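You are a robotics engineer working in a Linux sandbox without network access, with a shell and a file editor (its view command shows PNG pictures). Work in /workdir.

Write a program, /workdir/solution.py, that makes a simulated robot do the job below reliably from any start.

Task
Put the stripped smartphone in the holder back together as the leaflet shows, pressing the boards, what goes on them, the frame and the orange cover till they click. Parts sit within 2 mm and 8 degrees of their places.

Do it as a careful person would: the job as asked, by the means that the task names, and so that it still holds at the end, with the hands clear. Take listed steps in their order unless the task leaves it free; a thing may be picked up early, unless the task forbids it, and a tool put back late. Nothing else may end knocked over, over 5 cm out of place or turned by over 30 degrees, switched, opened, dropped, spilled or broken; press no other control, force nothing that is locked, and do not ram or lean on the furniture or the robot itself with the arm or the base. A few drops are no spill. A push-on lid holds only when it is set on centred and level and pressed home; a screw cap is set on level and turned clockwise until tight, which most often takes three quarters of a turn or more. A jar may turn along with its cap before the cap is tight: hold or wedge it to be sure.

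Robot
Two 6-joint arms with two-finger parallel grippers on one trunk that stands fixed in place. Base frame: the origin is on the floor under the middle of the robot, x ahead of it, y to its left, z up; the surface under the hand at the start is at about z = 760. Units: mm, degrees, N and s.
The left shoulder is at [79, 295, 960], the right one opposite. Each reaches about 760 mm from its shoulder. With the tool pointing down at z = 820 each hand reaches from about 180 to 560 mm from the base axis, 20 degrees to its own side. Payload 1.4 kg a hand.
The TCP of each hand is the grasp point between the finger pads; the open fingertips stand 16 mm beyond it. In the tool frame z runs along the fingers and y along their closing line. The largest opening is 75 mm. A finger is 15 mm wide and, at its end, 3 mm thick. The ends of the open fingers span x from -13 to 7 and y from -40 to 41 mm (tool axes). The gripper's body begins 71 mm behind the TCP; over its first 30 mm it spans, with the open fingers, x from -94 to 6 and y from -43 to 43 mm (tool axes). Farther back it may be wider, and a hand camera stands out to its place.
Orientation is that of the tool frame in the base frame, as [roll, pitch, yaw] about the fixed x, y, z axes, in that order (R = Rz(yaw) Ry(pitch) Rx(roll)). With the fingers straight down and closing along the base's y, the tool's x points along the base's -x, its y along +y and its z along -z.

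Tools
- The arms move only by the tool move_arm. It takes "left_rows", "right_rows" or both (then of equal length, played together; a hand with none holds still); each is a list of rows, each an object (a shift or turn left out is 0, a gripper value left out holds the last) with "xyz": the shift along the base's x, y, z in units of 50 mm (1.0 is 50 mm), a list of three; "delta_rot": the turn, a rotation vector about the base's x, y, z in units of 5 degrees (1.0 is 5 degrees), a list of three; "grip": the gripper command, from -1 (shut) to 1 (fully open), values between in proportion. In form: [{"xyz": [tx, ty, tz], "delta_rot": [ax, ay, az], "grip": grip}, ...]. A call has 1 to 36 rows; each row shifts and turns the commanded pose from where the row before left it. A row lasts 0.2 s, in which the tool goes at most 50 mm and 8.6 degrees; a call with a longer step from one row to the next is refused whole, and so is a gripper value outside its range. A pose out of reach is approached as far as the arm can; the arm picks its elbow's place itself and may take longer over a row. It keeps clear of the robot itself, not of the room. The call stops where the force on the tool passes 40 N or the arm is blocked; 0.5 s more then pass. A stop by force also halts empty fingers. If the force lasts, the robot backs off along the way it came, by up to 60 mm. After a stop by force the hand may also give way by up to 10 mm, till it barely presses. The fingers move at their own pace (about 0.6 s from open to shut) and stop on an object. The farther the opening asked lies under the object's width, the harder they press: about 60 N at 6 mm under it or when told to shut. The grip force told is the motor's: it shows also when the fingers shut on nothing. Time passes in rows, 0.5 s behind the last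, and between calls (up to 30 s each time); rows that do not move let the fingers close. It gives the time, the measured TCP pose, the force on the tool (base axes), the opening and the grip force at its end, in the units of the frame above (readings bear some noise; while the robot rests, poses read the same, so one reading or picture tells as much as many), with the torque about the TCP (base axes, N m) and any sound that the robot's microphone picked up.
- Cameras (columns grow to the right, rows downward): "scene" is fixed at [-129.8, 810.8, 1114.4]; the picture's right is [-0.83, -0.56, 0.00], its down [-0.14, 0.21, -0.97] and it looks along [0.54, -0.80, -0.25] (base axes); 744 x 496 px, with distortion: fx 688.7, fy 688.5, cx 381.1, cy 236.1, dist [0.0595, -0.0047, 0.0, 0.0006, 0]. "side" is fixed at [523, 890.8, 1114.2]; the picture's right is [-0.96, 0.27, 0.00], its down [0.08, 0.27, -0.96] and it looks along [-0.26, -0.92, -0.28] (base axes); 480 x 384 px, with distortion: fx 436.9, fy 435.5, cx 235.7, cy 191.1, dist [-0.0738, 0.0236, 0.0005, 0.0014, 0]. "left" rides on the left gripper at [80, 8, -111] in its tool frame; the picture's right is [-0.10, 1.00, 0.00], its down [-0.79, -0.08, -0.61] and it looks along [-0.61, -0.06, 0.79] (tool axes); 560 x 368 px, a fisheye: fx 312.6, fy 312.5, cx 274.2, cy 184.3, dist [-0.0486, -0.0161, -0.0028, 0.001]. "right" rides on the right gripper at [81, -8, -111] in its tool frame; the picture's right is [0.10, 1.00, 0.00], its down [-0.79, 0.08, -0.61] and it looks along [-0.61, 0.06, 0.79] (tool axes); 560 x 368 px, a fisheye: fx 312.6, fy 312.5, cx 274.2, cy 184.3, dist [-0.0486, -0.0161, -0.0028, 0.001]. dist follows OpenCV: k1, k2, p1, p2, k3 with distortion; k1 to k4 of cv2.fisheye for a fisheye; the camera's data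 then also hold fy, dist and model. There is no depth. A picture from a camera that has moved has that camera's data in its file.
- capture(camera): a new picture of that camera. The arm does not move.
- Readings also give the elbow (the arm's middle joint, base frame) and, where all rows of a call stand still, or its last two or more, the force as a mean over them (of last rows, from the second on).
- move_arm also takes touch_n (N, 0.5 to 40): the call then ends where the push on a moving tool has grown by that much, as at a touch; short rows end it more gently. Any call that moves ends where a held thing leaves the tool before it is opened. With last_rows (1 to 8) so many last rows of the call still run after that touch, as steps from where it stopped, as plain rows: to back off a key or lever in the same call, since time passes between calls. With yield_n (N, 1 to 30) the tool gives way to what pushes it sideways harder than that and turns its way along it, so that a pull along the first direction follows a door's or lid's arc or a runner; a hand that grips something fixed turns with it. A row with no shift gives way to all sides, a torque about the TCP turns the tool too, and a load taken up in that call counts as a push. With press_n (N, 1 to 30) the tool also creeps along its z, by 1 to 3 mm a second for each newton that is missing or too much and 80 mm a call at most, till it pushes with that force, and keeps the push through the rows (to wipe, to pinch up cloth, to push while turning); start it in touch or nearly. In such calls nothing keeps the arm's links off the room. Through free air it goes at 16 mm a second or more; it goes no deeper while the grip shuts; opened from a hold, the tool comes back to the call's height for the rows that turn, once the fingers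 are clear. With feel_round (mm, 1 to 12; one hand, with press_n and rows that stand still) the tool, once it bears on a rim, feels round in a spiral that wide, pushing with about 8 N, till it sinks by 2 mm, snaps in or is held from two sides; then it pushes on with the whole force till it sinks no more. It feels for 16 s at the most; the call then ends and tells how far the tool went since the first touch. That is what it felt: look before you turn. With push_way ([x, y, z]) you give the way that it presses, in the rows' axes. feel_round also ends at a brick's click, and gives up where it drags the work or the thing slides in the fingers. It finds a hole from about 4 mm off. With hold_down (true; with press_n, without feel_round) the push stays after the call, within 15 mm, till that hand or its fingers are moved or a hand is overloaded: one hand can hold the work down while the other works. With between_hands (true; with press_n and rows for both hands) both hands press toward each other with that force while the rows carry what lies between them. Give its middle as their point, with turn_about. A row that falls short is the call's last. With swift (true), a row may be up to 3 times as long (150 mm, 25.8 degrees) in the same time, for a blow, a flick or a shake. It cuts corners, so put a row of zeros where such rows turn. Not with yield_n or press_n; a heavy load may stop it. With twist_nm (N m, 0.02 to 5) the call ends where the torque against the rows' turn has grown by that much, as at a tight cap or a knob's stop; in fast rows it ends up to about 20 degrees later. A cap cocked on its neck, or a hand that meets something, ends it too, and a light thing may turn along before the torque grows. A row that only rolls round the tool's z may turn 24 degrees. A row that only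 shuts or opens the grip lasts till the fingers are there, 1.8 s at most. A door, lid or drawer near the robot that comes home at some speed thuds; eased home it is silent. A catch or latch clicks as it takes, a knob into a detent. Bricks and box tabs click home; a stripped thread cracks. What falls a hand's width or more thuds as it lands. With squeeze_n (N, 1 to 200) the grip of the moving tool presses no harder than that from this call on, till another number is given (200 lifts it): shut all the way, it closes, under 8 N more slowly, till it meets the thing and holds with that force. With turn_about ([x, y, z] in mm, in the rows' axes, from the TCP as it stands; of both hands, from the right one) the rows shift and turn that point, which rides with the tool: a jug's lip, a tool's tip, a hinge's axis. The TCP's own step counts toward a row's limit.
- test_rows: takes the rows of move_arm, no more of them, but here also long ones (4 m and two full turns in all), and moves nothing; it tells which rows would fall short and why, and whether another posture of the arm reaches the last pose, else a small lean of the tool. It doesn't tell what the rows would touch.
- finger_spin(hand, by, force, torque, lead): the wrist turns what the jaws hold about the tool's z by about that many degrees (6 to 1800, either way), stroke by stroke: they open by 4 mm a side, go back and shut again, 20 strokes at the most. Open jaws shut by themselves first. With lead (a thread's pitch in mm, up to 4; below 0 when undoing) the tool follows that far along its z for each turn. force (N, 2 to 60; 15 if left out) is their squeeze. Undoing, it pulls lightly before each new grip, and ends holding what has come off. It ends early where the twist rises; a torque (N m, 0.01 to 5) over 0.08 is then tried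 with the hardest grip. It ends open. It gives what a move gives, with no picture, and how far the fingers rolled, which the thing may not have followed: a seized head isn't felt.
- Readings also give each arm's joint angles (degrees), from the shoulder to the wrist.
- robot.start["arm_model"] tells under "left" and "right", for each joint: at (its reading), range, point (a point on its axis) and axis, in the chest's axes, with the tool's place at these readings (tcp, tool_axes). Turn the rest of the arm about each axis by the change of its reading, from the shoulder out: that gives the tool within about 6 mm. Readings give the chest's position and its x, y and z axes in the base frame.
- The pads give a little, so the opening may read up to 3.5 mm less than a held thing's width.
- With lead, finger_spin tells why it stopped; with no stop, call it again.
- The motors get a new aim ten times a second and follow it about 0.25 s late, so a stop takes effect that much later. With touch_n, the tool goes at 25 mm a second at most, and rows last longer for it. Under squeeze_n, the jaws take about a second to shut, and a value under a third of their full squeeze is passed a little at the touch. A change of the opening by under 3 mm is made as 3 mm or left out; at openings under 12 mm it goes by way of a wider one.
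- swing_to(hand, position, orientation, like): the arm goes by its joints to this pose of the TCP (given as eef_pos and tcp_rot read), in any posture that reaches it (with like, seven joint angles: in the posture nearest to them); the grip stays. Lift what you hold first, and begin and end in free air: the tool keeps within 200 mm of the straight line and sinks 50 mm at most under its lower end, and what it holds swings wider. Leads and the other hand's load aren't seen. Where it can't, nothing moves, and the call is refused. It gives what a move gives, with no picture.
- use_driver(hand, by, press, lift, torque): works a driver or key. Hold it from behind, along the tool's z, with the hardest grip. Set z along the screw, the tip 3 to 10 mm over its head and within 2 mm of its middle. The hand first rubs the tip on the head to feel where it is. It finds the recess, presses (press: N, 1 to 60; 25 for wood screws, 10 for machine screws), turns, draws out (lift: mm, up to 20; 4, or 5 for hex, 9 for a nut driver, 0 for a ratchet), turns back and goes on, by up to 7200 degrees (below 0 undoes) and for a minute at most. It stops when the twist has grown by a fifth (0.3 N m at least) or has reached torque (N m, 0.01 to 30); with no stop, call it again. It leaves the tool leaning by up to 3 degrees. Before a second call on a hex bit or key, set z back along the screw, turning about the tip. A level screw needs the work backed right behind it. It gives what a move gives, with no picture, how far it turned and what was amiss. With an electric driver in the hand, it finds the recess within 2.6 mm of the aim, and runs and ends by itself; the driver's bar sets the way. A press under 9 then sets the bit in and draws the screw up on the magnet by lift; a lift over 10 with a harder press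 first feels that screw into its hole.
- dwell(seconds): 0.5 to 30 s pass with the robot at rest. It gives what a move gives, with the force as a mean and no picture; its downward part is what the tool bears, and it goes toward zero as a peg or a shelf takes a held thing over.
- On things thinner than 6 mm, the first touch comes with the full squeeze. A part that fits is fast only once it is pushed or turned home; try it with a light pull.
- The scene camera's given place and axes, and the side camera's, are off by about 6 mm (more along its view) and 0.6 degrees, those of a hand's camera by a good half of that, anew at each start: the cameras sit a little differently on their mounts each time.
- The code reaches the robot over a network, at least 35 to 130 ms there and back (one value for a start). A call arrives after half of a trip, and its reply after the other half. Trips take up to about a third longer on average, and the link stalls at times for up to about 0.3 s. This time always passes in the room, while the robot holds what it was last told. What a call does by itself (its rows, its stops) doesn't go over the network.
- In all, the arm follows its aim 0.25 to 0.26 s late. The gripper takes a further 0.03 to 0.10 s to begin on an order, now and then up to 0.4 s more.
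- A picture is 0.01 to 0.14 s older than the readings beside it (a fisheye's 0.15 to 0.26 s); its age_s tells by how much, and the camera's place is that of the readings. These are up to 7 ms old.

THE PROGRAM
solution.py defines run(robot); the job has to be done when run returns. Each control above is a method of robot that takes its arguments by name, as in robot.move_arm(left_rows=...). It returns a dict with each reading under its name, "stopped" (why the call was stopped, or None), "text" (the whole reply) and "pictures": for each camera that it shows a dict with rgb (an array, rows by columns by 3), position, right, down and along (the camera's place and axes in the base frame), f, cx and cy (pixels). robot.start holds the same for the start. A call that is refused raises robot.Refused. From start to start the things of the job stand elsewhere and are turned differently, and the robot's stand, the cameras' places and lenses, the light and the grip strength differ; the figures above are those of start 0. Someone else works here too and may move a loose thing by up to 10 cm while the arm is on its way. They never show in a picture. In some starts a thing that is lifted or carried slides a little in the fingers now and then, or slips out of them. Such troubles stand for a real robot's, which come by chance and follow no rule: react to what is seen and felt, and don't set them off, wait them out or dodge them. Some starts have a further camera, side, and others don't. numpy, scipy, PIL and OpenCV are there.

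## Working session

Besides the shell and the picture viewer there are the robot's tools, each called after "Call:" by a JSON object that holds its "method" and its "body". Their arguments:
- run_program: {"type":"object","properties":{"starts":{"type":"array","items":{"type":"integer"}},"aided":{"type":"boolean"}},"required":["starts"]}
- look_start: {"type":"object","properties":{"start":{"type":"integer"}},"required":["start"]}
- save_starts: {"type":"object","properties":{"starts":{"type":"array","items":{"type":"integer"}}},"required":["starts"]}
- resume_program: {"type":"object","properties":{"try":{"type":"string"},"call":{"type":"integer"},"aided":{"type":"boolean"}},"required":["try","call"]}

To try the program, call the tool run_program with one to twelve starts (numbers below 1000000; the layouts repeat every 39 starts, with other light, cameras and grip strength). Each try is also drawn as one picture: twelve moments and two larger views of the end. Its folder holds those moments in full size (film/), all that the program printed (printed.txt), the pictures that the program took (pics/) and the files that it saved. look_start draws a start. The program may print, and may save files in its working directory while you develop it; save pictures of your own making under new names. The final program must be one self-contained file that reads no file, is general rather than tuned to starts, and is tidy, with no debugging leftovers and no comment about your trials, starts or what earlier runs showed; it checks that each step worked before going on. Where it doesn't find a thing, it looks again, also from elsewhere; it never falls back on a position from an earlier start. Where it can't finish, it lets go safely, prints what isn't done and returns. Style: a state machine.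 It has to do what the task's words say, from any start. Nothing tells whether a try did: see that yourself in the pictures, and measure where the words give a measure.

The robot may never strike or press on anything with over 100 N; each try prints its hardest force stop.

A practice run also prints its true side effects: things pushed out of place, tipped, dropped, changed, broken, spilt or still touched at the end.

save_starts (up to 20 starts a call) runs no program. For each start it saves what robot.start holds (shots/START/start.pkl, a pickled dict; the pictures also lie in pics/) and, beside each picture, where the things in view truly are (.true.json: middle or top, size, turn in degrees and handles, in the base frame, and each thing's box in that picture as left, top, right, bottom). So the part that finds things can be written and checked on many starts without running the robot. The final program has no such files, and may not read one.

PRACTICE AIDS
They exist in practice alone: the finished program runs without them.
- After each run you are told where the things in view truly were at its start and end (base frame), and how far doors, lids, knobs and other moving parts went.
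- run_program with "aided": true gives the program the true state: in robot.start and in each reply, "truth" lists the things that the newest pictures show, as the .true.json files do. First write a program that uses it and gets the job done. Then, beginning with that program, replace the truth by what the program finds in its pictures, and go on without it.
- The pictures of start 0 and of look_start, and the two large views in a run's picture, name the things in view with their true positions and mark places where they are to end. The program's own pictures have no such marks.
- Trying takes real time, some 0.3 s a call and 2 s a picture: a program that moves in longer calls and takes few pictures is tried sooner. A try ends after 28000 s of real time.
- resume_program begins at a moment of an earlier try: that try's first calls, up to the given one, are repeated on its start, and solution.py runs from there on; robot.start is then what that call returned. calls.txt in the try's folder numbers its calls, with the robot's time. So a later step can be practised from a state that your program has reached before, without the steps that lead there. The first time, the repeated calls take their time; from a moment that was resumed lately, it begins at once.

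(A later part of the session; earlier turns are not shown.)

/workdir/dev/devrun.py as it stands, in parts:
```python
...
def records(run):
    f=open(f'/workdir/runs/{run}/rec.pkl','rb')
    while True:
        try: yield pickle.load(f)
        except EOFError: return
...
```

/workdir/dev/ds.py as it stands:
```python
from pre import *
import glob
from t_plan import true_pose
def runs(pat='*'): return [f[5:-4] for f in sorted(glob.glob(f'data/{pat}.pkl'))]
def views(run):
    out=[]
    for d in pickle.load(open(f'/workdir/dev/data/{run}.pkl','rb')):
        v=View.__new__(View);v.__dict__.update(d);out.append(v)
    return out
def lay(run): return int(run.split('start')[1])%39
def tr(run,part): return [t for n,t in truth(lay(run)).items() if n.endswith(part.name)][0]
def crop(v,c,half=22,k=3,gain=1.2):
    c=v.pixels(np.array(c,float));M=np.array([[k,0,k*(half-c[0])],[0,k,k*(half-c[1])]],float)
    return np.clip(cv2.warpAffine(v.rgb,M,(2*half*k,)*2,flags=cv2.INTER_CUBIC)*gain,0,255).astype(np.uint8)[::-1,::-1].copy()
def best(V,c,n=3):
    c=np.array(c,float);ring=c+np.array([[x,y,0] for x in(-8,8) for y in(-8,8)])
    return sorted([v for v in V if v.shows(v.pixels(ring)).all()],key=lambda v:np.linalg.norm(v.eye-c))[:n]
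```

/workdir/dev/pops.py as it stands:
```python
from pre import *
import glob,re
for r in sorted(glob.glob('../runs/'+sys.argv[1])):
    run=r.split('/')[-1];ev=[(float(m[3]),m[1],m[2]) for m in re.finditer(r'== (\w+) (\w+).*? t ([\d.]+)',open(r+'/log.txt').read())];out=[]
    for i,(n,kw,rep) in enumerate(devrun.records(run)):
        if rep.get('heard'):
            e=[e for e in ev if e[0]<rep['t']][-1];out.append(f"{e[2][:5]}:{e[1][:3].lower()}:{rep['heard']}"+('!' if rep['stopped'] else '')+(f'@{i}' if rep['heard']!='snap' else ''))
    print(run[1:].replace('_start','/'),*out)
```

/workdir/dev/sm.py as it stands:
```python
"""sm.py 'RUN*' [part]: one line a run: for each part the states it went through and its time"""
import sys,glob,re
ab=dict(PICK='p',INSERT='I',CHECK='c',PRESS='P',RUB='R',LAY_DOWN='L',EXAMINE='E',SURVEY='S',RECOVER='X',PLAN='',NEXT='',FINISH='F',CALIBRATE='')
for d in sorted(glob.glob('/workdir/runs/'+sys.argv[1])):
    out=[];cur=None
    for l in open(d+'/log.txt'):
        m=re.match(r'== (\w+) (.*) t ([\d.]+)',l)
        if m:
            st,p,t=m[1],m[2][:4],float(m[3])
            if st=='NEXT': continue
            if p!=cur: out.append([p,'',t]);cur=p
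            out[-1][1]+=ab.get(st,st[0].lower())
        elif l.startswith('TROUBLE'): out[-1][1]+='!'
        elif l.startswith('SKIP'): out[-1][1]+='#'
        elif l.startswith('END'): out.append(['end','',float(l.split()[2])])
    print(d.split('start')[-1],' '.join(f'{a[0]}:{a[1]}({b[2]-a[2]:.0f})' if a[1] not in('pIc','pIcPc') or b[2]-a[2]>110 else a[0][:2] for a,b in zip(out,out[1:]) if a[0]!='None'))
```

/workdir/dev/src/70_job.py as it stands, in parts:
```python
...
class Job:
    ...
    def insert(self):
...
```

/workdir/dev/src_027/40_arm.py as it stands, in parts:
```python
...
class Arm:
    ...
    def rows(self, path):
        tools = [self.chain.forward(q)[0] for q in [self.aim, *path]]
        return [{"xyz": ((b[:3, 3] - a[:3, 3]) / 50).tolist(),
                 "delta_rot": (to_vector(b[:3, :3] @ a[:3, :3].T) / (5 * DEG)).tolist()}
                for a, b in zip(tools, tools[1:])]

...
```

```bash
cd /workdir/dev; sed -n 271,510p src/70_job.py; cat aid.py pre.py ed.py
```

```text
        arm, grasp = self.arm, self.hold.grasp
        self.held = inverse(grasp.hand)
        self.held[[0, 2], 3] = (inverse(arm.hand) @ placed)[[0, 2], 3]
        arm.clicked = False
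        arm.grip(0, SQUEEZE)
        if arm.reply["stopped"] or arm.squeeze < 12 or not -3.6 < arm.opening - grasp.grip.width < 1.2:
            log("  missed", arm.opening - grasp.grip.width, arm.squeeze, arm.reply["stopped"])  # dev
            arm.grip(self.hold.opening, 10)
            return False
        arm.gripped = arm.opening
        self.fit_held([self.look()], 0.15, 1.5)
        return True

    def let_go(self, spare):
        """Eases off, opens by a little and rises; gives the part's pose as it was let go."""
        arm, width = self.arm, self.hold.grasp.grip.width
        if arm.clicked:     # a firm grip would lever it out again
            arm.gripped = None
            arm.play([arm.aim], squeeze_n=2)
        with contextlib.suppress(Blocked):
            arm.bear([-1.5 * UP], self.held[:3, 3])
        placed = arm.hand @ self.held
        arm.grip(min(width + spare, FULL_OPENING), 10)
        log("  opened", arm.opening - width)  # dev
        arm.lift(18)
        self.touches = []
        return placed

    def lay_down(self):
        part, hold, arm = self.part, self.hold, self.arm
        if hold.laid is None:
            self.hold = hold = self.planner.lay_down([replace(hold, cost=0.0)])
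            if hold is None:
                raise Trouble("there is no room to lay the part down")
        hand = hold.laid @ hold.grasp.hand
        arm.travel(arm.joints_for(shift(z=HOVER) @ hand))
        self.look()
        arm.servo(shift(z=6) @ hand, (3, 3, 2), 2)
        arm.land(apply(arm.hand @ self.held, part.corners)[:, 2].min(), 1.0)
        middle = apply(self.let_go(hold.opening - hold.grasp.grip.width), part.middle)
        self.bench.poses[part] = resting(part, hold.settled, middle, 0.0)
        if hold.grasp.laying and abs(hold.grasp.lean) > 45:
            self.doubtful.add(part)
        return State.NEXT

    def land_corner(self, corner, wanted, accept):
        """Sets a point of the held part down over its seat; gives by how much it is off, if that is accepted."""
        part, arm, goal = self.part, self.arm, self.bench.seat(self.part)
        bias = np.zeros(2)
        arm.servo(shift(z=part.rim + 4.5) @ goal @ wanted @ inverse(self.held), (1.5, 1.5, 2), 1.2, apply(self.held, corner))
        self.views = self.views[-1:] + [self.look()]
        self.fit_held(self.views, 0.6, 0.6)
        for _ in range(3):
            point = apply(self.held, corner)
            arm.servo(goal @ shift(*bias, part.rim + 1.6) @ wanted @ inverse(self.held), (0.7, 0.7, 1.1),
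                      np.clip(30 / part.radius, 0.35, 1), point)
            hover = apply(inverse(goal) @ arm.hand, point) - apply(wanted, corner)  # dev
            arm.land(apply(inverse(goal) @ arm.hand, point)[2], part.rim + 0.5, point)
            view = self.look()
            self.settle_held(view, corner, goal[2, 3] - 0.3, math.inf)
            placed = view.part = inverse(goal) @ view.hand @ self.held
            miss = apply(placed, corner) - apply(wanted, corner)
            view.part = goal @ placed  # dev
            log("  landed", arm.count, hover, "->", miss, f"yaw {heading(placed):.1f}")  # dev
            if accept(miss[:2], heading(placed)):
                return miss[:2]
            bias -= 0.5 * np.clip(miss[:2], -2, 2)
            arm.lift(part.rim + 2.5 - miss[2])
        return None

    def drag(self, point, way, room, first):
        """Draws a point of the hand along x and y in turn, this far to a wall each; tells whether the walls held it."""
        arm, axes = self.arm, self.bench.seat(self.part)[:3, :3]
        start, pull = apply(arm.hand, point), np.array([0, 0, -DRAG_LOAD])
        arm.bear([axes @ pull], point)
        for axis in (first, 1 - first):
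            trace = []  # dev
            for force in (1.8, 2.6, 3.4, 4.2, 5.0, 5.8):
                pull[axis] = way[axis] * force
                arm.bear([axes @ pull], point)
                beyond = way * (axes.T @ (apply(arm.hand, point) - start))[:2] - room
                trace.append(beyond[axis])  # dev
                if beyond.max() > 5.5 or beyond.min() < -room.max() - 4:
                    log("  slid", axis, np.array(trace), beyond)  # dev
                    return False
                if beyond[axis] > 0.5 * force + 0.3:
                    break
            log("  dragged", axis, np.array(trace))  # dev
            pull[axis] = way[axis] * 2.0
        arm.bear([axes @ pull], point)
        return True

    def seek(self, way, first):
        """One try at getting the held part into its seat; tells whether it seems to be in."""
        part, arm, goal = self.part, self.arm, self.bench.seat(self.part)
        inward, short = way * part.guide.value, np.abs(shortfall(part))
        if part.guide is Guide.NOTHING:
            return self.land_corner(np.zeros(3), np.eye(4), lambda miss, yaw: np.abs(miss).max() < 1.3
                                    and abs(yaw) * DEG * part.radius < 0.7) is not None
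        corner = np.array([*way * part.half, 0])
        miss = self.land_corner(corner, entry(part, way), lambda miss, _: np.all((inward * miss < short - 0.6) & (inward * miss > -2.6)))
        point = apply(self.held, corner)
        if miss is None or not self.drag(point, inward, short - inward * miss, first):
            return False
        view = self.look()
        view.part = view.hand @ self.held  # dev
        off = (apply(inverse(goal) @ view.hand, point) - corner) * [*inward, 1]
        log("  cornered", way, off, f"yaw {heading(inverse(goal) @ view.hand @ self.held):.1f}")  # dev
        if off[:2].min() < -1.5 or off[:2].max() > 2.2:
            return False
        level = pose(goal[:3, :3], apply(arm.hand, point) - goal[:3, :3] @ corner - 0.5 * UP) @ inverse(self.held)
        stops = arm.line(level, point)
        arm.bear([goal[:3, :3] @ [*2.5 * inward, -6]] * len(stops), point, stops)
        arm.bear([goal[:3, :3] @ [*2.5 * inward, -6], -6 * UP], self.held[:3, 3])
        view = self.look()
        view.part = view.hand @ self.held  # dev
        off = to_twist(inverse(goal) @ view.hand @ self.held)
        log("  level", tw(inverse(goal) @ view.hand @ self.held))  # dev
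        return arm.clicked or np.abs(off[:2]).max() < 2.0

    def push_home(self, point):
        """Presses ever harder till it clicks."""
        for forces in ((10, 14, 18, 21, 24), (24, 27, 30, 32)):
            if not self.arm.clicked:
                with contextlib.suppress(Blocked):
                    self.arm.bear([-force * UP for force in forces], point)
                log("  pressed", self.arm.force, self.arm.clicked, apply(self.arm.hand, point) - self.bench.seat(self.part)[:3, 3])  # dev

    def insert(self):
        part, hold, arm, goal = self.part, self.hold, self.arm, self.bench.seat(self.part)
        arm.travel(arm.joints_for(shift(z=part.rim + 10) @ goal @ hold.grasp.hand))
        self.views = [self.look()]
        log("  q", arm.q / DEG)  # dev
        for attempt in range(5):
            first = attempt % 2 if part.guide is Guide.POCKET else 0
            if self.seek(hold.ways[attempt % len(hold.ways)], first) or arm.clicked:
                firm = part.clicks and not part.thin
                if firm:
                    self.push_home(self.held[:3, 3])
                if arm.clicked or not firm or attempt:
                    self.bench.poses[part] = self.let_go(2.5)
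                    return State.CHECK
            arm.lift(part.rim + 5)
        self.planner.blame(hold)
        return self.setback(State.LAY_DOWN)

    def check(self):
        """Sees how the part lies after it was let go over its seat, and what is still to be done to it."""
        part, arm, goal = self.part, self.arm, self.bench.seat(self.part)
        if arm.clicked and not DEV_CHECK: return self.seated()  # dev
        arm.grip(min(2 * part.radius + 40, FULL_OPENING), SQUEEZE)
        views = self.look_round(apply(goal, part.middle), [self.look()], 2)
        nudges = [(x, y, 0) for x, y in itertools.product((-2, 0, 2), repeat=2)] + [(0, 0, 2)]
        fit = best_fit(views, part, goal, certainty(1.5, 6), nudges)
        off = to_twist(inverse(goal) @ fit.pose)
        aside, tilt, turned = np.abs(off[:2]).max(), np.abs(off[3:5]).max() / DEG, abs(off[5]) / DEG
        log(f"  check share {fit.share:.2f} like {fit.resemblance:.2f}", tw(inverse(goal) @ fit.pose))  # dev
        for view in views: view.part = fit.pose  # dev
        self.bench.poses[part] = fit.pose
        if arm.clicked or fit.share > 0.35 and not part.clicks and aside < 1.3 and off[2] < 0.85 and tilt < min(7, 90 / part.radius):
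            return self.seated()
        if fit.share < 0.35:
            return self.setback(State.EXAMINE)
        if aside < 3.5 and turned < min(10, 120 / part.radius) and len(self.touches) < 4:
            if part.clicks and aside < 1.3 + 0.7 * (part.guide is not Guide.POCKET) and self.touches[-1:] != [State.PRESS]:
                return State.PRESS
            if part.guide is Guide.POCKET:
                return State.RUB
        self.planner.blame(self.hold)
        return self.setback(State.PLAN)

    def seated(self):
        self.bench.poses[self.part] = self.bench.seat(self.part)
        self.bench.seated.append(self.part)
        return State.NEXT

    def touch(self, state):
        """Sets the fingertips lightly on the part as it lies over its seat; gives the point of the hand that bears."""
        part, placed = self.part, self.bench.seat(self.part)
        self.touches.append(state)
        placed[:2, 3] = self.bench.poses[part][:2, 3]
        arm, hand, point = self.planner.press_pose(placed)
        self.use(arm).travel(arm.joints_for(shift(z=8) @ hand), part.press_opening)
        self.look()
        arm.servo(shift(z=4) @ hand, (1, 1, 1.2), 1, point)
        arm.clicked = False
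        arm.land(apply(arm.hand, point)[2] - apply(hand, point)[2], 2.7, point)
        return point

    def rub(self):
        """Draws a part that rides on its seat's rim into the seat with the fingertips."""
        off = to_twist(inverse(self.bench.seat(self.part)) @ self.bench.poses[self.part])
        lean = off[:2] + 0.5 * self.part.half * [-off[4], off[3]]       # it rides up on the side to which it is off
        way, point = -lean / np.abs(lean).max(), self.touch(State.RUB)
        start = apply(self.arm.hand, point)
        for force in (1.5, 2.3, 3.1, 3.9, 4.7):
            self.arm.bear([[*force * way, -DRAG_LOAD]], point)
            log("  rubbed", way, apply(self.arm.hand, point) - start)  # dev
            if np.linalg.norm((apply(self.arm.hand, point) - start)[:2]) > 3.5:
                break
        self.arm.lift(18)
        return State.CHECK

    def press(self):
        """Presses the part home with the fingertips."""
        self.push_home(self.touch(State.PRESS))
        self.arm.lift(18)
        return State.CHECK

    def recover(self):
        """Gets the hand free after something went wrong."""
        part, arm = self.part, self.arm
        if arm.gripped and arm.clicked:
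            self.let_go(2.5)
            return State.CHECK
        if part and part not in self.bench.poses:
            self.lost_at = apply(arm.hand, TIP) * [1, 1, 0]
        if apply(arm.hand, TIP)[2] < 45:
            arm.lift(15)
        if arm.gripped:
            self.planner.blame(self.hold)
            self.hold = replace(self.hold, laid=None)
            return State.LAY_DOWN
        return State.EXAMINE if part else State.CALIBRATE

    def finish(self):
        """Lets go of whatever is held, low over the bench, and clears the hands away."""
        arm = self.arm
        if arm.gripped:
            self.lay_down()
        arm.park()
        return State.DONE


def run(robot):
    Job(robot).run()
"""dev: Job with a chosen subset of parts and true poses in place of the first survey"""
from pre import *
from t_plan import true_pose
import traceback
class Aided(Job):
    only=None;cheat=True;limit=2400;most=6
    @property
    def due(s):
        if s.robot.t>s.limit: return None
        return next((p for p in s.bench.parts if p not in s.bench.seated and p not in s.skipped and (s.only is None or p.name.split()[0] in s.only)),None)
    skipped=()
    def setback(s,then):
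        if s.part and s.setbacks[s.part]>=s.most and not s.arm.gripped and 'board' not in s.part.name:
            P('SKIP',s.part.name);s.skipped+=(s.part,);s.arm.lift(10) if apply(s.arm.hand,TIP)[2]<45 else 0;return State.NEXT
        return Job.setback(s,then)
    def survey(s):
        if s.surveys or not s.cheat: return Job.survey(s)
        s.surveys=1;TR=truth(devrun.startno())
        for p in s.bench.parts:
            q,tilt=true_pose(p,TR)
            if tilt>60: q=resting(p,q@turn('x',90 if tilt<130 else 180),q[:2,3],q[2,3])
            elif tilt>2: q=resting(p,q,q[:2,3],None)
            s.bench.note(p,q)
        s.doubtful={p for p,q in s.bench.poses.items() if q[2,2]<.999};return State.NEXT
def go(robot,**kw):
    job=Aided(devrun.Rec(robot));job.__dict__.update(kw)
    try: job.run()
    except Exception: P(traceback.format_exc());print('CRASH',traceback.format_exc()[-300:])
    P('END t',job.robot.t,'cpu',time.process_time(),'setbacks',{p and p.name:n for p,n in job.setbacks.items() if n});flush()
import sys; sys.path.insert(0,'/workdir/dev')
import devrun,pickle,time
from truth import truth
S=devrun.load(); globals().update({k:v for k,v in S.__dict__.items() if not k.startswith('__')})
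np.set_printoptions(precision=2,suppress=True,linewidth=200)
_f={}
def P(*a):
    if 'log' not in _f: _f['log']=open('log.txt','w')
    print(*[round(x,2) if isinstance(x,float) else x for x in a],file=_f['log'],flush=True)
def tw(m): return to_twist(m)*[1,1,1,57.3,57.3,57.3]
OUT=[]
def flush(n=0):
    if 'v' not in _f: _f['v']=open('views2.pkl','wb')
    while len(OUT)>n: v=OUT.pop(0);pickle.dump({k:x for k,x in v.__dict__.items() if k not in('tints','fit','free')}|{'free':np.packbits(v.free),'share':v.fit.share,'matched':v.fit.matched},_f['v'])
    _f['v'].flush()
def keep(v,job):
    v.tag=(job.arm.name,job.part and job.part.name);v.n=getattr(v,'n',job.robot.n);v.held=job.held if job.arm.gripped else None;v.mount=job.arm.mount;OUT.append(v);flush(3)
    if v.fit.share<.45: P('  (bench share',v.fit.share,v.fit.matched,'call',v.n,')')
S.log,S.keep,S.tw,S.time,S.DEV_CHECK=P,keep,tw,time,False
def loadviews(run):
    f=open(f'/workdir/runs/{run}/views2.pkl','rb');out=[]
    while True:
        try: d=pickle.load(f)
        except EOFError: return out
        v=View.__new__(View);v.__dict__.update(d);v.free=np.unpackbits(v.free).reshape(v.rgb.shape[:2])>0;out.append(v)
def sub(f,a,b):
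    import glob
    f=glob.glob(f'/workdir/dev/src/{f}*')[0];s=open(f).read();assert s.count(a)==1,(f,s.count(a),a);open(f,'w').write(s.replace(a,b))
def cut(f,a,b,new=''):
    """replace from marker a up to (not including) marker b"""
    import glob
    f=glob.glob(f'/workdir/dev/src/{f}*')[0];s=open(f).read();assert s.count(a)==1,(f,s.count(a),a);i=s.index(a);j=s.index(b,i+1) if b else len(s);open(f,'w').write(s[:i]+new+s[j:])
```

```bash
cd /workdir/dev; cp -r src src_027b; python sm.py '027*'; cat devrun.py; cat lg; cat rc.py; ls /workdir/runs | tail -14; df -h /workdir | tail -1
```

```text
117 he se ea vi ch lo si sh wi main:EpLpIc(107) loud:ppIc(49) batt:pILpILpILpILpILpIcRcRc(888) link:pIcPcESE(186)
121 he se ea vi ch lo si sh wide:pIcPcRcPcRcpIcPcRcPcRcpIcPcRcPcRcpIcPcRcPcRcpILpE#(952) main:pILpEESE#(288) loud:pIcPcRcPcRcpXE(216)
129 he se ea vibr:pEpEpEpEpEpEp#(109) ch lo sim :pEEpILpIcESEp#(399) shie:pILpILpILpEEpILp#(765) wide:EpIcES(256)
130 head:pIc(120) se ea vi ch lo sim :pXES!XESEpLEpLEpLEpLEpLEpLEpLEpLEpLEpLEpLEpLEpLEpLEpLEpIcPc(1026) shie:ESESESE#(248) wide:EpIL(202)
131 he self:ESESESE#(237) ea vi ch lo si sh wide:EpIc(74) ma loud:ppLpIc(129) ba li co mid :pILpILpILpXEEpIcpIL(842)
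132 he se ea vibr:ESESESE#(254) ch lo si sh wide:pIcpLpIcPcRcPcRcpIcPcRcPcRcpIcPcRcPcRcpILpE#(893) main:pILpESES(272)
135 he self:pILpIc(218) earp:pXESESE#(206) vibr:ESESESE#(244) ch logi:pIcPc(137) sim :pXEpLEpLEp!XEpXEpXEp!XEpXEp#(391) sh wide:ESEpILpIc(366) ma
137 he se ea vibr:pIc(126) ch lo si sh wi ma lo ba link:pXEpXEpIc(116) co mid :pIcpI!XESESE#(506) re
141 head:pIcRcRcRcRcpIcRcRcRcRcpIcRcRcRc(403) se earp:pIcRc(100) vibr:ESEpEpEpEpEp#(169) ch lo si shie:pIcPc(121) wide:pIcPcRcPcRcpIc(199) ma lo batt:pLpIc(102) link:pXEpXEpIcPc(169) conn:pIcpIc(83) mi re
143 he se earp:pLpIc(91) vi ch lo sim :pIcPc(112) sh wi main:EpLESESEpLEpIc(319) lo ba li co mid :pIcPcpXESESE#(368) rear:pIcEESEE#(191)
146 head:pILpIcRc(278) se earp:ppLpIc(107) vi char:pIcRcPc(151) lo si sh wide:ESEpLEpLEpIcPcRcPcRcpIcPcRcPcRcpIcPcRcPcRcpIcPcRcPcRcpIcPcRcPcRc#(1093)
155 he se earp:ESEpLEpLEpLEpLEpLEpLEpLEpLEpLEpLEpLEpLEpLEpLEpLEpLEpLEpLEpLEpLEpLEpLEpLEpLEpLEpLEpLEpLEpLEpLEpLEpLEpLEpLEpLEpL(1750)
"""dev harness: loads src/*.py into one namespace, records every call"""
import glob,pickle,os,time,sys,traceback
sys.path.insert(0,'/workdir/dev')
def load(d='/workdir/dev/src'):
    import types
    m=types.ModuleType('sol');sys.modules['sol']=m
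    for f in sorted(glob.glob(d+'/*.py')): exec(compile(open(f).read(),f,'exec'),m.__dict__)
    return m
class Rec:
    def __init__(s,robot):
        s.robot=robot;s.start=robot.start;s.Refused=robot.Refused;s.n=0;s.f=open('rec.pkl','wb');s.put('start',{},robot.start);s.t=0;s.truth=robot.start.get('truth')
    def put(s,name,kw,r): pickle.dump((name,kw,r),s.f);s.f.flush()
    def __getattr__(s,name):
        def call(**kw):
            s.n+=1
            try: r=getattr(s.robot,name)(**kw)
            except s.Refused as e: s.put(name,kw,{'refused':str(e)}); raise
            s.t=r.get('t',s.t);s.put(name,kw,r)
            if r.get('truth'): s.truth=r['truth']
            return r
        return call
def records(run):
    f=open(f'/workdir/runs/{run}/rec.pkl','rb')
    while True:
        try: yield pickle.load(f)
        except EOFError: return
def startno(): return int(os.getcwd().split('start')[-1].split('_')[0])
class Stub:
    def __init__(s,start): s.start={k:v for k,v in start.items()}
#!/bin/bash
# lg RUN [from-regex] [lines]
sed -n "/${2:-CALIB}/,\$p" /workdir/runs/$1/log.txt | grep -v "== NEXT" | sed 's/ cpu [0-9]*//; s/  */ /g; s/\[ /[/g' | head -${3:-400}
"""rc.py RUN t0 t1: calls between two times"""
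import sys,numpy as np,devrun
np.set_printoptions(precision=1,suppress=True,linewidth=200)
run,t0,t1=sys.argv[1],float(sys.argv[2]),float(sys.argv[3]);t=0
for n,(name,kw,r) in enumerate(devrun.records(run)):
    t=r.get('t',t)
    if t<t0: continue
    if t>t1: break
    if name=='capture': print(n,'cap',end=' | ');continue
    if name!='move_arm': print(n,name);continue
    a='left' if 'left_rows' in kw else 'right';rows=kw[a+'_rows']
    if 'refused' in r: print(n,r);continue
    print(n,t,a[0],len(rows),'g' ,None if 'grip' not in rows[0] else round((rows[0]['grip']+1)*37.5,1),'sq',kw.get('squeeze_n'),np.array(r[a+'_eef_pos']),'F',np.array(r[a+'_force']),'w',r[a+'_width'],r[a+'_grasp_force'],r['stopped'] or '',r.get('heard') or '')
026_start3
026_start38
027_start117
027_start121
027_start129
027_start130
027_start131
027_start132
027_start135
027_start137
027_start141
027_start143
027_start146
027_start155
/dev/vda        252G   25G   57G  31% /
```

```bash
cd /workdir/dev; cat t_plan.py; cat t_stock.py; cat over.py; cat truth.py; ls /workdir/runs/027_start137
```

```text
from pre import *
from cam import O
def true_pose(part,TR):
    t=[t for n,t in TR.items() if n.endswith(part.name)][0]
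    z=6.8 if part.on_stand else t['foot_top_z'][0]-766
    return shift(*t['w'][:2],z)@turn('z',t['yaw']+90),t['tilt']
def stub(s):
    st=pickle.load(open(f'/workdir/shots/{s}/start.pkl','rb'))
    arms=[Arm(devrun.Stub(st),n) for n in('left','right')]
    for a in arms:a.base=inverse(shift(O[s][0]-15,O[s][1]-135,766))
    b=Bench();TR=truth(s)
    for p in b.parts:
        q,tilt=true_pose(p,TR)
        if tilt>60: q=resting(p,q@turn('x',90 if tilt<130 else 180),q[:2,3],q[2,3])
        elif tilt>2: q=resting(p,q,q[:2,3],None)
        b.note(p,q)
    return arms,b
d=lambda h:h and (*h.kind,round(float(h.cost),1),h.opening)+(() if h.laid is None else('->',*h.settled[:2,3].round().tolist(),round(heading(h.settled)),quarter_turns(h.settled)))
if __name__=='__main__':
  for s in map(int,sys.argv[1:]):
    arms,b=stub(s);print('start',s,O[s]);T=time.time()
    for p in b.parts:
        t=time.time();pl=Planner(b,arms,p);out=[]
        for k in range(5):
            h=pl.next_move();out.append(d(h))
            if not h or h.laid is None: break
            b.note(p,h.settled)
        if len(out)>1 or not h or h.cost>3: print(f'  {p.name:18}',len(pl.holds),*out,round(time.time()-t,1))
        b.poses[p]=b.seat(p)
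    print('  time',round(time.time()-T))
from ds import *
from t_plan import true_pose
def report(run,V):
    TR=truth(lay(run));parts=make_parts();t=time.process_time()
    F=take_stock(V,parts,[HOLDER_CORNERS,KNOB_CORNERS],[],-0.4);out=[];sc=[]
    for p in parts:
        q,tilt=true_pose(p,TR);c=tr(run,p)['w']
        if p not in F: out.append(f'MISSING {p.name} {c} tilt {tilt}');sc.append('--');continue
        f=F[p];m=apply(f.pose,p.middle);e=np.linalg.norm((m-c)[:2]);n=360/p.symmetry;dy=(heading(f.pose)-heading(q)+n/2)%n-n/2;ft=np.degrees(np.arccos(min(1,f.pose[2,2])));sc.append(f'{f.score*100:.0f}')
        if e>4 or (abs(dy)>16 and p.symmetry<12 and tilt<50) or abs(ft-tilt)>9 or abs(m[2]-c[2])>3.5 or f.score<.25 or tilt>15: out.append(f'{"WRONG "+str(m.round()) if e>8 else ""}{p.name} {c} e {e:.1f} dz {m[2]-c[2]:.1f} dy {dy:.0f} tilt {ft:.0f}/{tilt} sc {f.score:.2f}')
    print(run,len(V),f'cpu {time.process_time()-t:.0f}',' '.join(sc),end='');print('',*out,sep='\n    ',flush=True)
if __name__=='__main__':
    S.DEBUG='-d' in sys.argv
    for pat in sys.argv[1:]:
      for run in runs(pat): report(run,views(run))
"""over.py RUN partprefix [indices] [-p]: overlays of fitted part edges on the kept views"""
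from pre import *
from mont import mont
def draw(v,part,p,k=5,half=None,plain=False,label=None):
    c=v.pixels(apply(p,part.middle));half=half or int(max(30,part.radius*2.6))
    M=np.array([[k,0,k*(half-c[0])],[0,k,k*(half-c[1])]],float)
    im=cv2.warpAffine(v.rgb,M,(int(2*half*k),)*2,flags=cv2.INTER_CUBIC);im=np.clip(im*1.3,0,255).astype(np.uint8)
    if not plain:
        E=part.edges_from(apply(inverse(p),v.camera[:3,3]));px=v.pixels(apply(p,E[:,:3]));ok=v.shows(px)
        sight=unit(apply(inverse(p),v.camera[:3,3])-E[:,:3]);ok&=((sight*E[:,12:15]).sum(1)>.03)|((sight*E[:,15:18]).sum(1)>.03)
        for u in px[ok]@M[:,:2].T+M[:,2]: cv2.circle(im,tuple(int(round(x)) for x in u),1,(0,255,0),-1)
    for ax,col in((np.array([0,part.half[1]+4,part.height]),(255,0,255)),):
        u=v.pixels(apply(p,ax))@M[:,:2].T+M[:,2];cv2.circle(im,tuple(int(x) for x in u),3,col,-1)
    im=im[::-1,::-1].copy();cv2.putText(im,str(label or v.n),(3,14),0,.5,(255,255,0),1)
    return im
if __name__=='__main__':
    plain='-p' in sys.argv;A=[a for a in sys.argv if a!='-p'];ims=[]
    for run in A[1].split(','):
        part=[p for p in make_parts() if p.name.startswith(A[2])][0]
        V=[v for v in loadviews(run) if v.tag[1]==part.name and hasattr(v,'part')]
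        idx=eval(A[3]) if len(A)>3 else range(len(V))
        ims+=[draw(V[i],part,V[i].part,5 if part.radius<20 else 2.5 if part.radius<50 else 1.5,plain=plain) for i in idx if i<len(V)]
    mont(ims,max(1,1800//ims[0].shape[1]))
import json,glob,numpy as np
from cam import O
def truth(s):
    s%=39;D={}
    for f in glob.glob(f'/workdir/shots/{s}/pics/*.true.json'):
        for t in json.load(open(f))['things']:
            D[t['name']]=dict(t,w=np.array(t['centre'])-[O[s][0]-15,O[s][1]-135,766])
    return D
if __name__=='__main__':
    TT=[truth(s) for s in range(39)]
    for n in TT[0]:
        W=np.array([t[n]['w'] for t in TT]);B=np.array([t[n]['centre'] for t in TT])
        if W[:,0].std()<1: continue
        d=np.minimum(np.hypot(B[:,0]-60,B[:,1]-300),np.hypot(B[:,0]-60,B[:,1]+300))
        print(n,'x',W[:,0].min(),W[:,0].max(),'y',W[:,1].min(),W[:,1].max(),'reach',np.sort(d)[[0,-3,-2,-1]].round())
        print('    odd',[(s,*t[n]['w'].astype(int).tolist(),int(t[n]['yaw']),t[n]['tilt']) for s,t in enumerate(TT) if t[n]['tilt'] or t[n]['w'][2]<2])
        print('    far',[(s,*t[n]['w'][:2].astype(int).tolist()) for s,t in enumerate(TT) if t[n]['w'][0]>40 and abs(t[n]['w'][1])<240])
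    def corners(t):
        a=np.radians(t['yaw']);R=np.array([[np.cos(a),-np.sin(a)],[np.sin(a),np.cos(a)]]);u=np.linspace(-.5,.5,41)
        p=np.vstack([np.c_[u,u*0+k] for k in(-.5,.5)]+[np.c_[u*0+k,u] for k in(-.5,.5)])*t['size'][:2]
        return p@R.T+t['w'][:2]
    G=[]
    for s,t in enumerate(TT):
        t=dict(t,holder=dict(yaw=0,size=[80,177],w=np.zeros(3)));N=list(t);C={n:corners(t[n]) for n in N}
        for i,a in enumerate(N):
            for b in N[:i]:
                d=np.linalg.norm(C[a][:,None]-C[b][None],axis=2).min()
                if d<6: G.append((round(float(d),1),s,a[:6],b[:6]))
    print(sorted(G))
calls.txt
film
film.png
log.txt
pics
printed.txt
rec.pkl
solution.py
views2.pkl
```

```bash
cd /workdir/dev; ./lg 027_start129 "INSERT logic" 22; ./lg 027_start117 "INSERT loud" 14; python pops.py '027*' 2>&1 | tail -30
```

```text
== INSERT logic board t 450.6
 q [17.21 66.39 49.88 53.27 61.02 105.66]
 held share 0.47 like 0.15 [0.02 -0.34 0.57 -0.83 -0.36 0.12]
 landed 6 [0.15 -0.16 3.65] -> [0.89 -2.04 2.77] yaw 0.1
 dragged 0 [-1.61 -1.31 -0.36 1.3 3.7 ]
 dragged 1 [-1.72 -1.2 -0.58 1.07 3.71]
 cornered [-1. 1.] [-0.09 0.19 1.88] yaw -0.1
 level [0.4 -0.24 3.24 -0.8 -0.47 -0.06]
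 pressed [-2.7 1.2 2.2] False [-2.07 -2.43 2.4 ]
 pressed [-9.3 2. 1.6] True [-2.35 -2.24 0.96]
 opened 8.6
== CHECK logic board t 490.9
== PLAN sim reader t 490.9
 hold ('left', 1, 0, 4) -0.2 (0, 0) False
== PICK sim reader t 490.9
 spot -0.13 [1.87 2.08 0. 0. 0. -4.02]
== EXAMINE sim reader t 500.0
 not here [-150. 15.02 8.65] (np.float64(0.8530174107951203), array([-168.47, 18.8 , 0. , 0. , 0. , -13.4 ]))
== PLAN sim reader t 509.3
== EXAMINE sim reader t 509.3
 examined 0.81 0.0 [-168.4 18.64 0.02 -0. 0. -13.06]
== PLAN sim reader t 519.2
== INSERT loudspeaker t 813.4
 q [40.41 56.4 56.21 57.88 80.97 -50.38]
 held share 0.80 like 0.44 [-0. 0.22 0.04 -0.1 0.03 -0. ]
 landed 1 [-0.67 0.05 2.74] -> [0.53 0.18 1.4 ] yaw 0.2
 dragged 0 [-0.91 0.13 4.49]
 dragged 1 [1.36]
 cornered [-1. 1.] [1.17 -0.66 0.14] yaw 0.2
 level [-0.93 -0.9 0.73 0.15 -1.1 -0.09]
 pressed [-2.8 1.3 19.5] True [-3.33 -0.83 -6.03]
 opened 2.4
== CHECK loudspeaker t 840.8
== PLAN battery t 840.8
 hold ('right', 0, 90, 2) -3.0 (0, 0) False
== PICK battery t 840.8
27/117 charg:ins:snap logic:ins:snap sim:pre:snap shiel:pre:snap wide:ins:snap main:ins:snap louds:ins:snap batte:ins:thud, thud, thud, thud@646 batte:ins:thud, thud@647
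27/121 charg:ins:snap logic:ins:snap sim:pre:snap shiel:pre:snap wide:ins:snap wide:ins:pop@436
27/129 charg:ins:snap logic:ins:snap! sim:pic:thud@329
27/130 charg:ins:snap logic:ins:snap sim:pre:snap
27/131 charg:ins:snap logic:ins:snap sim:pre:snap shiel:pre:snap wide:ins:snap main:ins:snap louds:ins:snap link:pre:snap conne:ins:snap
27/132 charg:ins:snap logic:ins:snap sim:pre:snap shiel:pre:snap wide:ins:snap wide:ins:pop@648
27/135 charg:ins:snap! logic:pre:snap! shiel:pre:snap! wide:ins:snap! main:ins:snap!
27/137 charg:ins:snap logic:ins:snap sim:pre:snap shiel:pre:snap wide:ins:snap main:ins:snap louds:ins:snap link:ins:snap conne:ins:snap mid:ins:snap rear:ins:snap
27/141 charg:ins:snap logic:ins:snap sim:pre:snap shiel:pre:snap wide:ins:snap wide:ins:pop@804 wide:pic:pop, pop@875 wide:ins:snap, snap@911 main:ins:snap louds:ins:snap link:pre:snap conne:ins:snap conne:ins:pop@1224 conne:ins:snap, snap@1253 mid:ins:snap rear:ins:snap
27/143 charg:ins:snap logic:ins:snap sim:pre:snap shiel:pre:snap wide:ins:snap main:ins:snap louds:ins:snap link:pre:snap conne:ins:snap rear:che:pop@1137
27/146 charg:pre:snap logic:ins:snap sim:pre:snap shiel:pre:snap
27/155
```

```bash
cd /workdir/dev; python rc.py 027_start129 478 497; echo; python rc.py 027_start117 830 846; grep -n "" /workdir/runs/027_start137/log.txt | sed -n '/INSERT mid/,$p' | cut -c1-150 | head -40
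```

```text
319 478.3 l 3 g None sq None [553.5  18.2 807.4] F [-3.   0.1  6.1] w 48.8 41.0  
320 479.5 l 3 g None sq None [555.2  15.7 807.7] F [-1.   1.9  7.5] w 48.8 40.5  
321 cap | 322 482.0 l 6 g None sq None [554.6  15.3 810.2] F [-2.7  1.2  2.2] w 48.8 41.2 stopped in row 6 (left hand): the arm was blocked; the commanded pose is now the measured one 
323 484.2 l 9 g None sq None [554.4  15.3 808.8] F [-9.3  2.   1.6] w 48.8 41.0 stopped in row 9 (left hand): the arm was blocked; the commanded pose is now the measured one snap
324 485.5 l 1 g None sq 2 [555.1  15.3 808.8] F [2.1 0.  3.5] w 49.3 5.9  
325 487.0 l 2 g None sq None [554.9  15.6 807.6] F [-2.3  2.3  4.6] w 49.6 5.5  
326 488.7 l 2 g 52.5 sq 10 [554.8  16.6 803.5] F [-0.2  1.   2.3] w 58.6 12.4  
327 490.9 l 8 g None sq None [554.7  16.6 805.4] F [ 2.9 -0.1 -1.6] w 58.6 12.9  

622 831.1 l 4 g None sq None [443.1 -18.3 807.5] F [-4.   1.7  2.8] w 10.7 41.6  
623 832.3 l 3 g None sq None [445.8 -20.2 808. ] F [-4.6  3.4  2.3] w 10.7 41.1  
624 cap | 625 834.2 l 6 g None sq None [443.9 -20.9 802.7] F [-2.8  1.3 19.5] w 10.7 41.6  snap
626 835.0 l 1 g None sq 2 [443.8 -20.9 802.6] F [-3.2  2.7 20.4] w 11.3 6.6  
627 836.9 l 4 g None sq None [451.  -24.3 814. ] F [ 0.2 -0.8  0.2] w 11.3 6.2  
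628 838.6 l 3 g 14.4 sq 10 [450.9 -24.3 813.9] F [-0.9 -0.2  0.8] w 14.3 0.1  
629 840.8 l 8 g None sq None [451.  -23.9 832.5] F [-2.2  0.6 -1.9] w 14.3 0.1  
385:== INSERT mid frame t 1099.0 cpu 109
386:  q [ 20.52  57.48  58.62  61.45  76.82 112.39]
387:  held share 0.68 like 0.48 [ 0.05 -0.06 -0.13  0.05  0.52  0.27]
388:  landed 4 [-0.31 -0.45  5.5 ] -> [ 0.55 -1.16  1.6 ] yaw 0.1
389:  dragged 0 [1.88]
390:  dragged 1 [1.62]
391:  cornered [-1.  1.] [1.71 0.75 0.05] yaw -0.5
392:  level [ 7.08 -1.14  2.98  0.23 -1.55 -0.5 ]
393:  held share 0.66 like 0.49 [-0.02  0.07 -0.13  0.07  0.22  0.08]
394:  landed 4 [-0.01 -0.21  5.52] -> [ 1.03 -1.16  3.35] yaw -0.3
395:  dragged 0 [1.68]
396:  dragged 1 [1.16 2.2 ]
397:  cornered [-1. -1.] [ 2.41 -1.78  1.28] yaw -0.4
398:  held share 0.67 like 0.50 [ 0.    0.02 -0.04 -0.16 -0.21 -0.03]
399:  landed 10 [ 0.99 -1.14  7.1 ] -> [ 3.12 -1.69  6.33] yaw -0.1
400:  landed 2 [-0.46  0.9   6.11] -> [1.23 0.34 6.27] yaw 0.0
401:  dragged 0 [0.59 4.24]
402:  slid 1 [-0.61  0.22  1.02  1.77  2.38  6.06] [3.68 6.06]
403:  held share 0.59 like 0.52 [ 0.09  0.22  0.2   1.71 -0.36  0.05]
404:  landed 8 [ 0.9  -0.79  6.48] -> [ 2.08 -1.75  8.07] yaw -0.1
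405:  dragged 0 [-0.48  2.15]
406:  dragged 1 [1.12 2.82]
407:  cornered [ 1. -1.] [ 0.83 -1.09  6.24] yaw -1.0
408:  level [ 0.99 -1.03  7.26 -0.53 -0.82 -0.08]
409:  pressed [-5.8  2.3 25.4] False [-5.1   3.77 -5.47]
410:  pressed [0.  1.  3.4] False [ 0.61 -2.95  4.79]
411:  opened 2.4
412:== CHECK mid frame t 1229.0 cpu 112
413:  (bench share 0.34 121.57 call 884 )
414:  check share 0.39 like 0.46 [-2.32  1.63  0.7   0.73 -1.28 -0.19]
415:== PLAN mid frame t 1236.1 cpu 114
416:  hold ('left', 0, 90, -3) -6.0 (0, 0) False
417:== PICK mid frame t 1236.1 cpu 114
418:  spot on holder 0.69 0.28 [ 0.57 -1.76  1.96 -0.81 -6.87 -1.44]
419:  near share 0.67 like 0.35 [ 0.38 -0.09 -0.04  0.07 -1.69 -0.05]
420:  near share 0.65 like 0.34 [ 0.23  0.06 -0.02 -0.55 -0.82 -0.1 ]
421:  at grasp 4 [-0.    0.29  0.06 -0.76 -0.67 -0.83] [ 17.78  50.43  83.92  31.11  64.19 108.91]
422:  held share 0.71 like 0.44 [ 0.08 -0.01  0.79 -0.05  0.09 -0.25]
423:  shut -0.9 out 5.08 4.0
424:== INSERT mid frame t 1261.2 cpu 115
```

```bash
cd /workdir/dev; cat > /tmp/op.py <<'E'
import sys;sys.path.insert(0,'/workdir/dev')
import devrun,glob,numpy as np
out=[]
for run in sorted(glob.glob('/workdir/runs/027_*')):
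    run=run.split('/')[-1];last={}
    for n,(name,kw,r) in enumerate(devrun.records(run)):
        if name!='move_arm' or 'refused' in r: continue
        a='left' if 'left_rows' in kw else 'right';rows=kw[a+'_rows']
        if 'grip' in rows[0] and a in last and kw.get('squeeze_n')==10:
            ask=(rows[0]['grip']+1)*37.5;p=last[a]
            if ask-p[a+'_width']<4.5: out.append((round(ask-p[a+'_width'],1),round(p[a+'_width'],1),round(r[a+'_width']-ask,1),r[a+'_grasp_force'],len(rows),round(r['t']-p['t'],1),round(r[a+'_eef_pos'][2]-p[a+'_eef_pos'][2],1),run[-3:],r.get('heard') or ''))
        last[a]=r
out.sort()
print(len(out))
for o in out:
    if o[0]<3.05 or abs(o[2])>.4: print(*o,end=' | ')
print();print(np.percentile([o[6] for o in out],[0,5,25,50,75,95,100]))
print([o[5] for o in out if o[0]>3.05][:40])
E
python /tmp/op.py
```

```text
137
1.7 7.8 0.1 0.2 2 1.5 0.4 146  | 1.7 7.8 0.2 0.1 2 2.0 0.2 137  | 2.4 29.9 1.5 0.4 2 1.4 0.0 141  | 2.4 55.7 1.9 1.6 2 1.5 -1.5 137  | 2.5 11.9 0.4 0.5 2 1.0 0.2 141  | 2.5 55.6 1.3 0.0 2 1.5 0.3 141  | 2.6 11.8 0.2 0.1 2 1.0 -0.7 135  | 2.6 11.8 0.3 0.1 2 1.0 0.0 117  | 2.6 11.8 0.4 0.0 2 1.0 0.4 137  | 2.6 29.7 0.4 0.0 2 1.0 0.3 131  | 2.6 29.7 0.5 0.1 2 1.0 0.3 141  | 2.6 58.9 0.4 0.0 2 2.1 0.2 137  | 2.6 58.9 0.4 0.6 2 0.9 0.3 141  | 2.7 11.7 0.3 0.0 2 0.9 0.1 131  | 2.7 11.7 0.3 0.0 2 0.9 0.3 143  | 2.7 29.6 0.3 0.1 2 1.0 0.9 143  | 2.7 29.6 0.4 0.2 2 2.2 0.6 137  | 2.7 49.8 0.2 0.0 2 1.0 0.0 117  | 2.7 49.8 0.3 0.1 2 1.0 0.9 132  | 2.7 49.8 0.3 0.2 2 1.3 0.1 137  | 2.8 6.7 -0.9 0.1 2 2.4 0.6 121  | 2.8 6.7 -0.1 0.0 2 1.0 0.6 141  | 2.8 6.7 0.9 0.7 2 1.6 0.2 137  | 2.8 9.7 0.3 0.5 2 1.0 0.1 141  | 2.8 9.7 0.8 3.7 2 1.1 -0.7 137  | 2.8 17.7 0.2 0.2 2 1.0 0.5 137  | 2.8 17.7 2.1 10.8 2 1.0 -1.1 143  | 2.8 49.7 0.2 0.1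 2 1.2 0.1 143  | 2.8 49.7 0.2 0.2 2 1.0 0.7 141  | 2.8 49.7 0.3 0.2 2 0.9 0.1 131  | 2.9 6.6 2.3 0.0 2 1.5 0.3 129  | 2.9 9.6 0.3 0.0 2 1.1 2.1 121 pop | 2.9 17.6 0.0 0.0 2 1.0 -0.8 141  | 2.9 49.6 0.0 0.1 2 1.3 -0.1 121  | 2.9 49.6 6.1 12.4 2 1.7 -4.1 129  | 3.0 6.5 -1.1 0.0 3 1.7 0.0 132  | 3.0 6.5 0.5 0.8 3 1.7 0.7 130  | 3.0 6.5 0.9 0.1 3 1.4 0.4 143  | 3.0 6.5 1.6 0.1 3 1.8 0.7 117  | 3.0 6.5 3.1 0.0 3 1.8 0.7 131  | 3.0 9.5 -0.1 0.0 3 1.2 0.3 141 pop | 3.0 9.5 0.0 0.1 3 1.2 3.1 132 pop | 3.0 17.5 -0.1 0.1 3 1.2 -1.1 131  | 3.0 49.5 1.0 0.1 3 1.6 -0.2 130  | 3.0 55.1 0.0 0.0 3 1.1 0.1 143  | 3.1 6.4 0.9 0.5 3 1.7 0.0 135  | 3.3 54.8 -0.7 0.1 3 2.1 0.0 131  | 3.4 13.0 0.6 0.1 3 1.1 3.2 129  | 3.5 9.0 0.5 0.2 3 1.2 -0.7 135  | 3.5 9.0 1.3 4.6 3 1.3 -2.5 121  | 3.6 5.9 -0.5 0.1 3 1.6 0.4 117  | 3.6 6.8 0.5 0.0 3 2.0 1.0 146  | 3.7 6.7 0.5 0.1 3 1.3 -0.1 121  | 3.8 5.7 -0.5 0.0 3 1.4 0.2 131  | 
[-10.4   -1.1   -0.3    0.     0.3    0.92   3.2 ]
[1.7, 1.7, 1.2, 1.3, 1.3, 2.1, 1.2, 1.7, 1.1, 1.5, 1.2, 1.3, 1.2, 1.3, 1.4, 1.3, 1.2, 1.3, 1.6, 1.2, 1.1, 1.2, 1.2, 1.4, 2.0, 1.2, 1.1, 2.1, 1.2, 1.3, 1.2, 1.2, 1.2, 1.7, 1.2, 1.1, 1.2, 1.3, 1.9, 1.1]
```

```bash
cd /workdir/dev; for r in 137 141; do ./lg 027_start$r "INSERT rear" 12; done;  ./lg 027_start141 "INSERT mid" 12; ./lg 027_start143 "INSERT mid" 22;  ./lg 027_start131 "INSERT mid" 16; grep -A14 "INSERT mid frame t 12" /workdir/runs/027_start137/log.txt | cut -c1-130
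```

```text
== INSERT rear cover t 1627.6
 q [33.12 63.57 41.8 55.51 64.69 -54.19]
 held share 0.93 like 0.26 [0.02 0.01 -0.08 0.06 0.13 0.09]
 landed 4 [-0.69 -0.28 8.05] -> [0.7 1.3 5.68] yaw -0.1
 dragged 0 [2.25]
 dragged 1 [0.61 1.58 2.02]
 cornered [-1. -1.] [1.87 0.03 1.04] yaw 0.5
 level [-0.14 -0.33 2.14 -0.56 0.08 -0.13]
 pressed [-3.1 -1.5 19.7] True [-2.91 -4.19 -6.55]
 opened 2.85
== CHECK rear cover t 1662.0
== FINISH None t 1662.0
== INSERT rear cover t 1880.8
 q [39.55 61.11 47.97 51.96 66.8 -42.4 ]
 held share 0.94 like 0.22 [-0.04 -0.35 0.16 0.09 -0.11 -0.05]
 landed 1 [-0.23 0.5 8.86] -> [0.63 1.59 5.46] yaw -0.0
 landed 1 [-0.38 -0.43 9.41] -> [0.63 1.22 5.67] yaw 0.2
 dragged 0 [1.81]
 dragged 1 [-0.45 0.19 0.51 0.97 1.29 1.45]
 cornered [-1. -1.] [0.92 0.11 1.23] yaw 0.4
 level [0.2 0.25 1.8 -0.33 -0.12 -0. ]
 pressed [-1.1 0. 21.7] True [-2.45 -7.16 -6.68]
 opened 2.85
== CHECK rear cover t 1916.9
== INSERT mid frame t 1789.6
 q [23.15 41.33 84.09 53.26 90.37 110.44]
 held share 0.63 like 0.33 [-0.11 -0.14 -0.05 -0.11 -0.35 -0.11]
 landed 6 [0.32 -0.04 5.09] -> [0.82 1.78 1.59] yaw 0.2
 dragged 0 [4.52]
 dragged 1 [-2.29 -0.47 1.8 3.05]
 cornered [1. 1.] [2.28 0.75 0.69] yaw 0.3
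 held share 0.64 like 0.34 [0.02 -0.2 0.3 -0.28 -0.04 0.04]
 landed 9 [-0.06 -0.46 4.07] -> [-1.4 -0.48 1.9 ] yaw -0.1
 landed 4 [0.15 0.68 6.54] -> [-0.34 -0.76 1.66] yaw -0.1
 dragged 0 [2.01]
 dragged 1 [0.83 1.08 3.66]
== INSERT mid frame t 1231.9
 q [23.31 44.37 78.59 58.42 91.92 109.96]
 held share 0.73 like 0.36 [0.06 -0.04 -0.11 0.07 -0.04 0.03]
 landed 7 [0.7 -0.39 4.99] -> [-0.44 0.27 1.74] yaw 0.3
 dragged 0 [1.74]
 dragged 1 [1.52]
 cornered [1. 1.] [2.85 0.89 -0.23] yaw 0.4
 held share 0.68 like 0.37 [0.01 0.08 -0.09 0.44 -0.1 -0.01]
 landed 4 [0.32 -0.54 4.51] -> [-0.99 -0.18 3.04] yaw -0.1
 slid 0 [7.86] [7.86 -0.12]
 held share 0.71 like 0.35 [-0.08 -0.18 0.36 0.07 -0. 0.06]
 landed 10 [1.81 -1.39 6.51] -> [2.77 -2.34 4.95] yaw 0.2
 landed 9 [-1.1 1. 5.86] -> [0.6 -0.7 5.25] yaw -0.1
 slid 0 [0.29 0.91 1.7 6.56] [6.56 -2.15]
 held share 0.64 like 0.34 [-0.2 0.09 0.21 -0.08 0.54 0.05]
 landed 9 [0.72 -0.55 6.47] -> [2.53 -5.01 6.72] yaw 0.0
 landed 3 [-0.38 0.61 5.85] -> [0.13 -0.62 6.23] yaw -0.2
 dragged 0 [0.83 2.36]
 dragged 1 [1.62]
 cornered [-1. -1.] [0.86 -0.38 4.63] yaw 0.3
 level [0.31 0.33 7.02 0.16 0.02 -0.61]
 pressed [1.5 -0.8 26.4] False [-4.95 4.65 -2.83]
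== INSERT mid frame t 1183.7
 q [46.26 60.81 46.19 66.3 81.89 -42.8 ]
 held share 0.70 like 0.25 [-0.04 -0.43 -0.56 -0.37 -0.05 -0.04]
 landed 2 [-0.26 -0.12 6.7 ] -> [0.4 -0.18 0.39] yaw 0.1
 dragged 0 [1.41]
 dragged 1 [2.77]
 cornered [-1. 1.] [3.48 1.84 -1.11] yaw -0.3
 held share 0.72 like 0.24 [0.04 0.04 0.05 0.04 0.15 -0. ]
 landed 7 [-0.83 -0.22 4.35] -> [-0.6 -0.01 3.21] yaw 0.0
 dragged 0 [4.86]
 slid 1 [6.25] [7.6 6.25]
 held share 0.73 like 0.25 [0.03 0.04 0.06 0.13 0.01 -0. ]
 landed 2 [-0.48 0.23 4.88] -> [0.82 0.57 3.44] yaw 0.1
 slid 0 [9.13] [9.13 3.77]
 held share 0.68 like 0.25 [-0.01 0.13 0.21 0.24 -0.04 -0.04]
 landed 3 [-0.34 -0.67 5.75] -> [-1.14 -1.9 4.04] yaw -0.3
== INSERT mid frame t 1261.2 cpu 115
  q [ 17.36  55.46  69.84  48.63  61.81 110.4 ]
  held share 0.67 like 0.47 [ 0.12  0.05 -0.17  0.26 -0.01  0.06]
  landed 6 [-0.35  0.39  6.61] -> [ 3.55 -2.38  5.6 ] yaw -0.3
  landed 5 [-0.3   0.93  6.52] -> [2.26 0.92 5.82] yaw -0.0
  slid 0 [-1.56 -0.1   0.6   6.12] [ 6.12 -2.49]
  held share 0.64 like 0.45 [ 0.03  0.03 -0.1  -0.16  0.07  0.07]
  landed 8 [ 0.27 -0.08  5.33] -> [ 2.18 -1.48  2.43] yaw -0.1
  slid 0 [-0.92  0.34  5.57] [ 5.57 -2.22]
  held share 0.68 like 0.44 [-0.13  0.03  0.02  0.51  0.33 -0.03]
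  landed 6 [-0.27 -0.09  5.72] -> [ 2.02 -2.08  0.74] yaw -0.1
  landed 4 [-0.77  0.62  5.86] -> [-1.08 -0.31  0.73] yaw -0.1
  dragged 0 [-1.64 -1.33 -1.05 -0.48 -0.29  0.18]
  dragged 1 [-1.86 -0.05  0.35  0.8   1.09  1.35]
  cornered [-1.  1.] [-1.72 -1.61  0.03] yaw -0.5
```

```bash
cd /workdir/runs; grep -c "INSERT" 02[4-7]*/log.txt | awk -F: '{s+=$2} END {print "inserts",s}'; grep -B3 "slipped" 02[0-7]*/log.txt | cut -c1-170 | head -50; grep -h "TROUBLE" 02[4-7]*/log.txt | cut -c1-90 | sort | uniq -c | sort -rn | head -20; cat 027_start121/printed.txt | head -20
```

```text
inserts 239
      4 TROUBLE the left arm doesn't reach that far None
      2 TROUBLE the right arm doesn't reach that far None
      2 TROUBLE the left hand met something stopped in row 1 (left hand): the arm was blocked (han
      1 TROUBLE the right hand met something stopped in row 3 (right hand): the force on the tool 
      1 TROUBLE the right arm can't get to its goal None
      1 TROUBLE the left hand met something stopped in row 5 (left hand): the held thing left the 
      1 TROUBLE the left hand met something stopped in row 3 (left hand): the force on the tool pa
      1 TROUBLE the left hand met something stopped in row 2 (left hand): the force on the tool pa
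      1 TROUBLE the left hand met something stopped in row 2 (left hand): the arm was blocked (han
      1 TROUBLE the left arm can't get to its goal None
Not done: wide camera, main camera, loudspeaker, battery, link strip, connector clip, mid frame, rear cover
```

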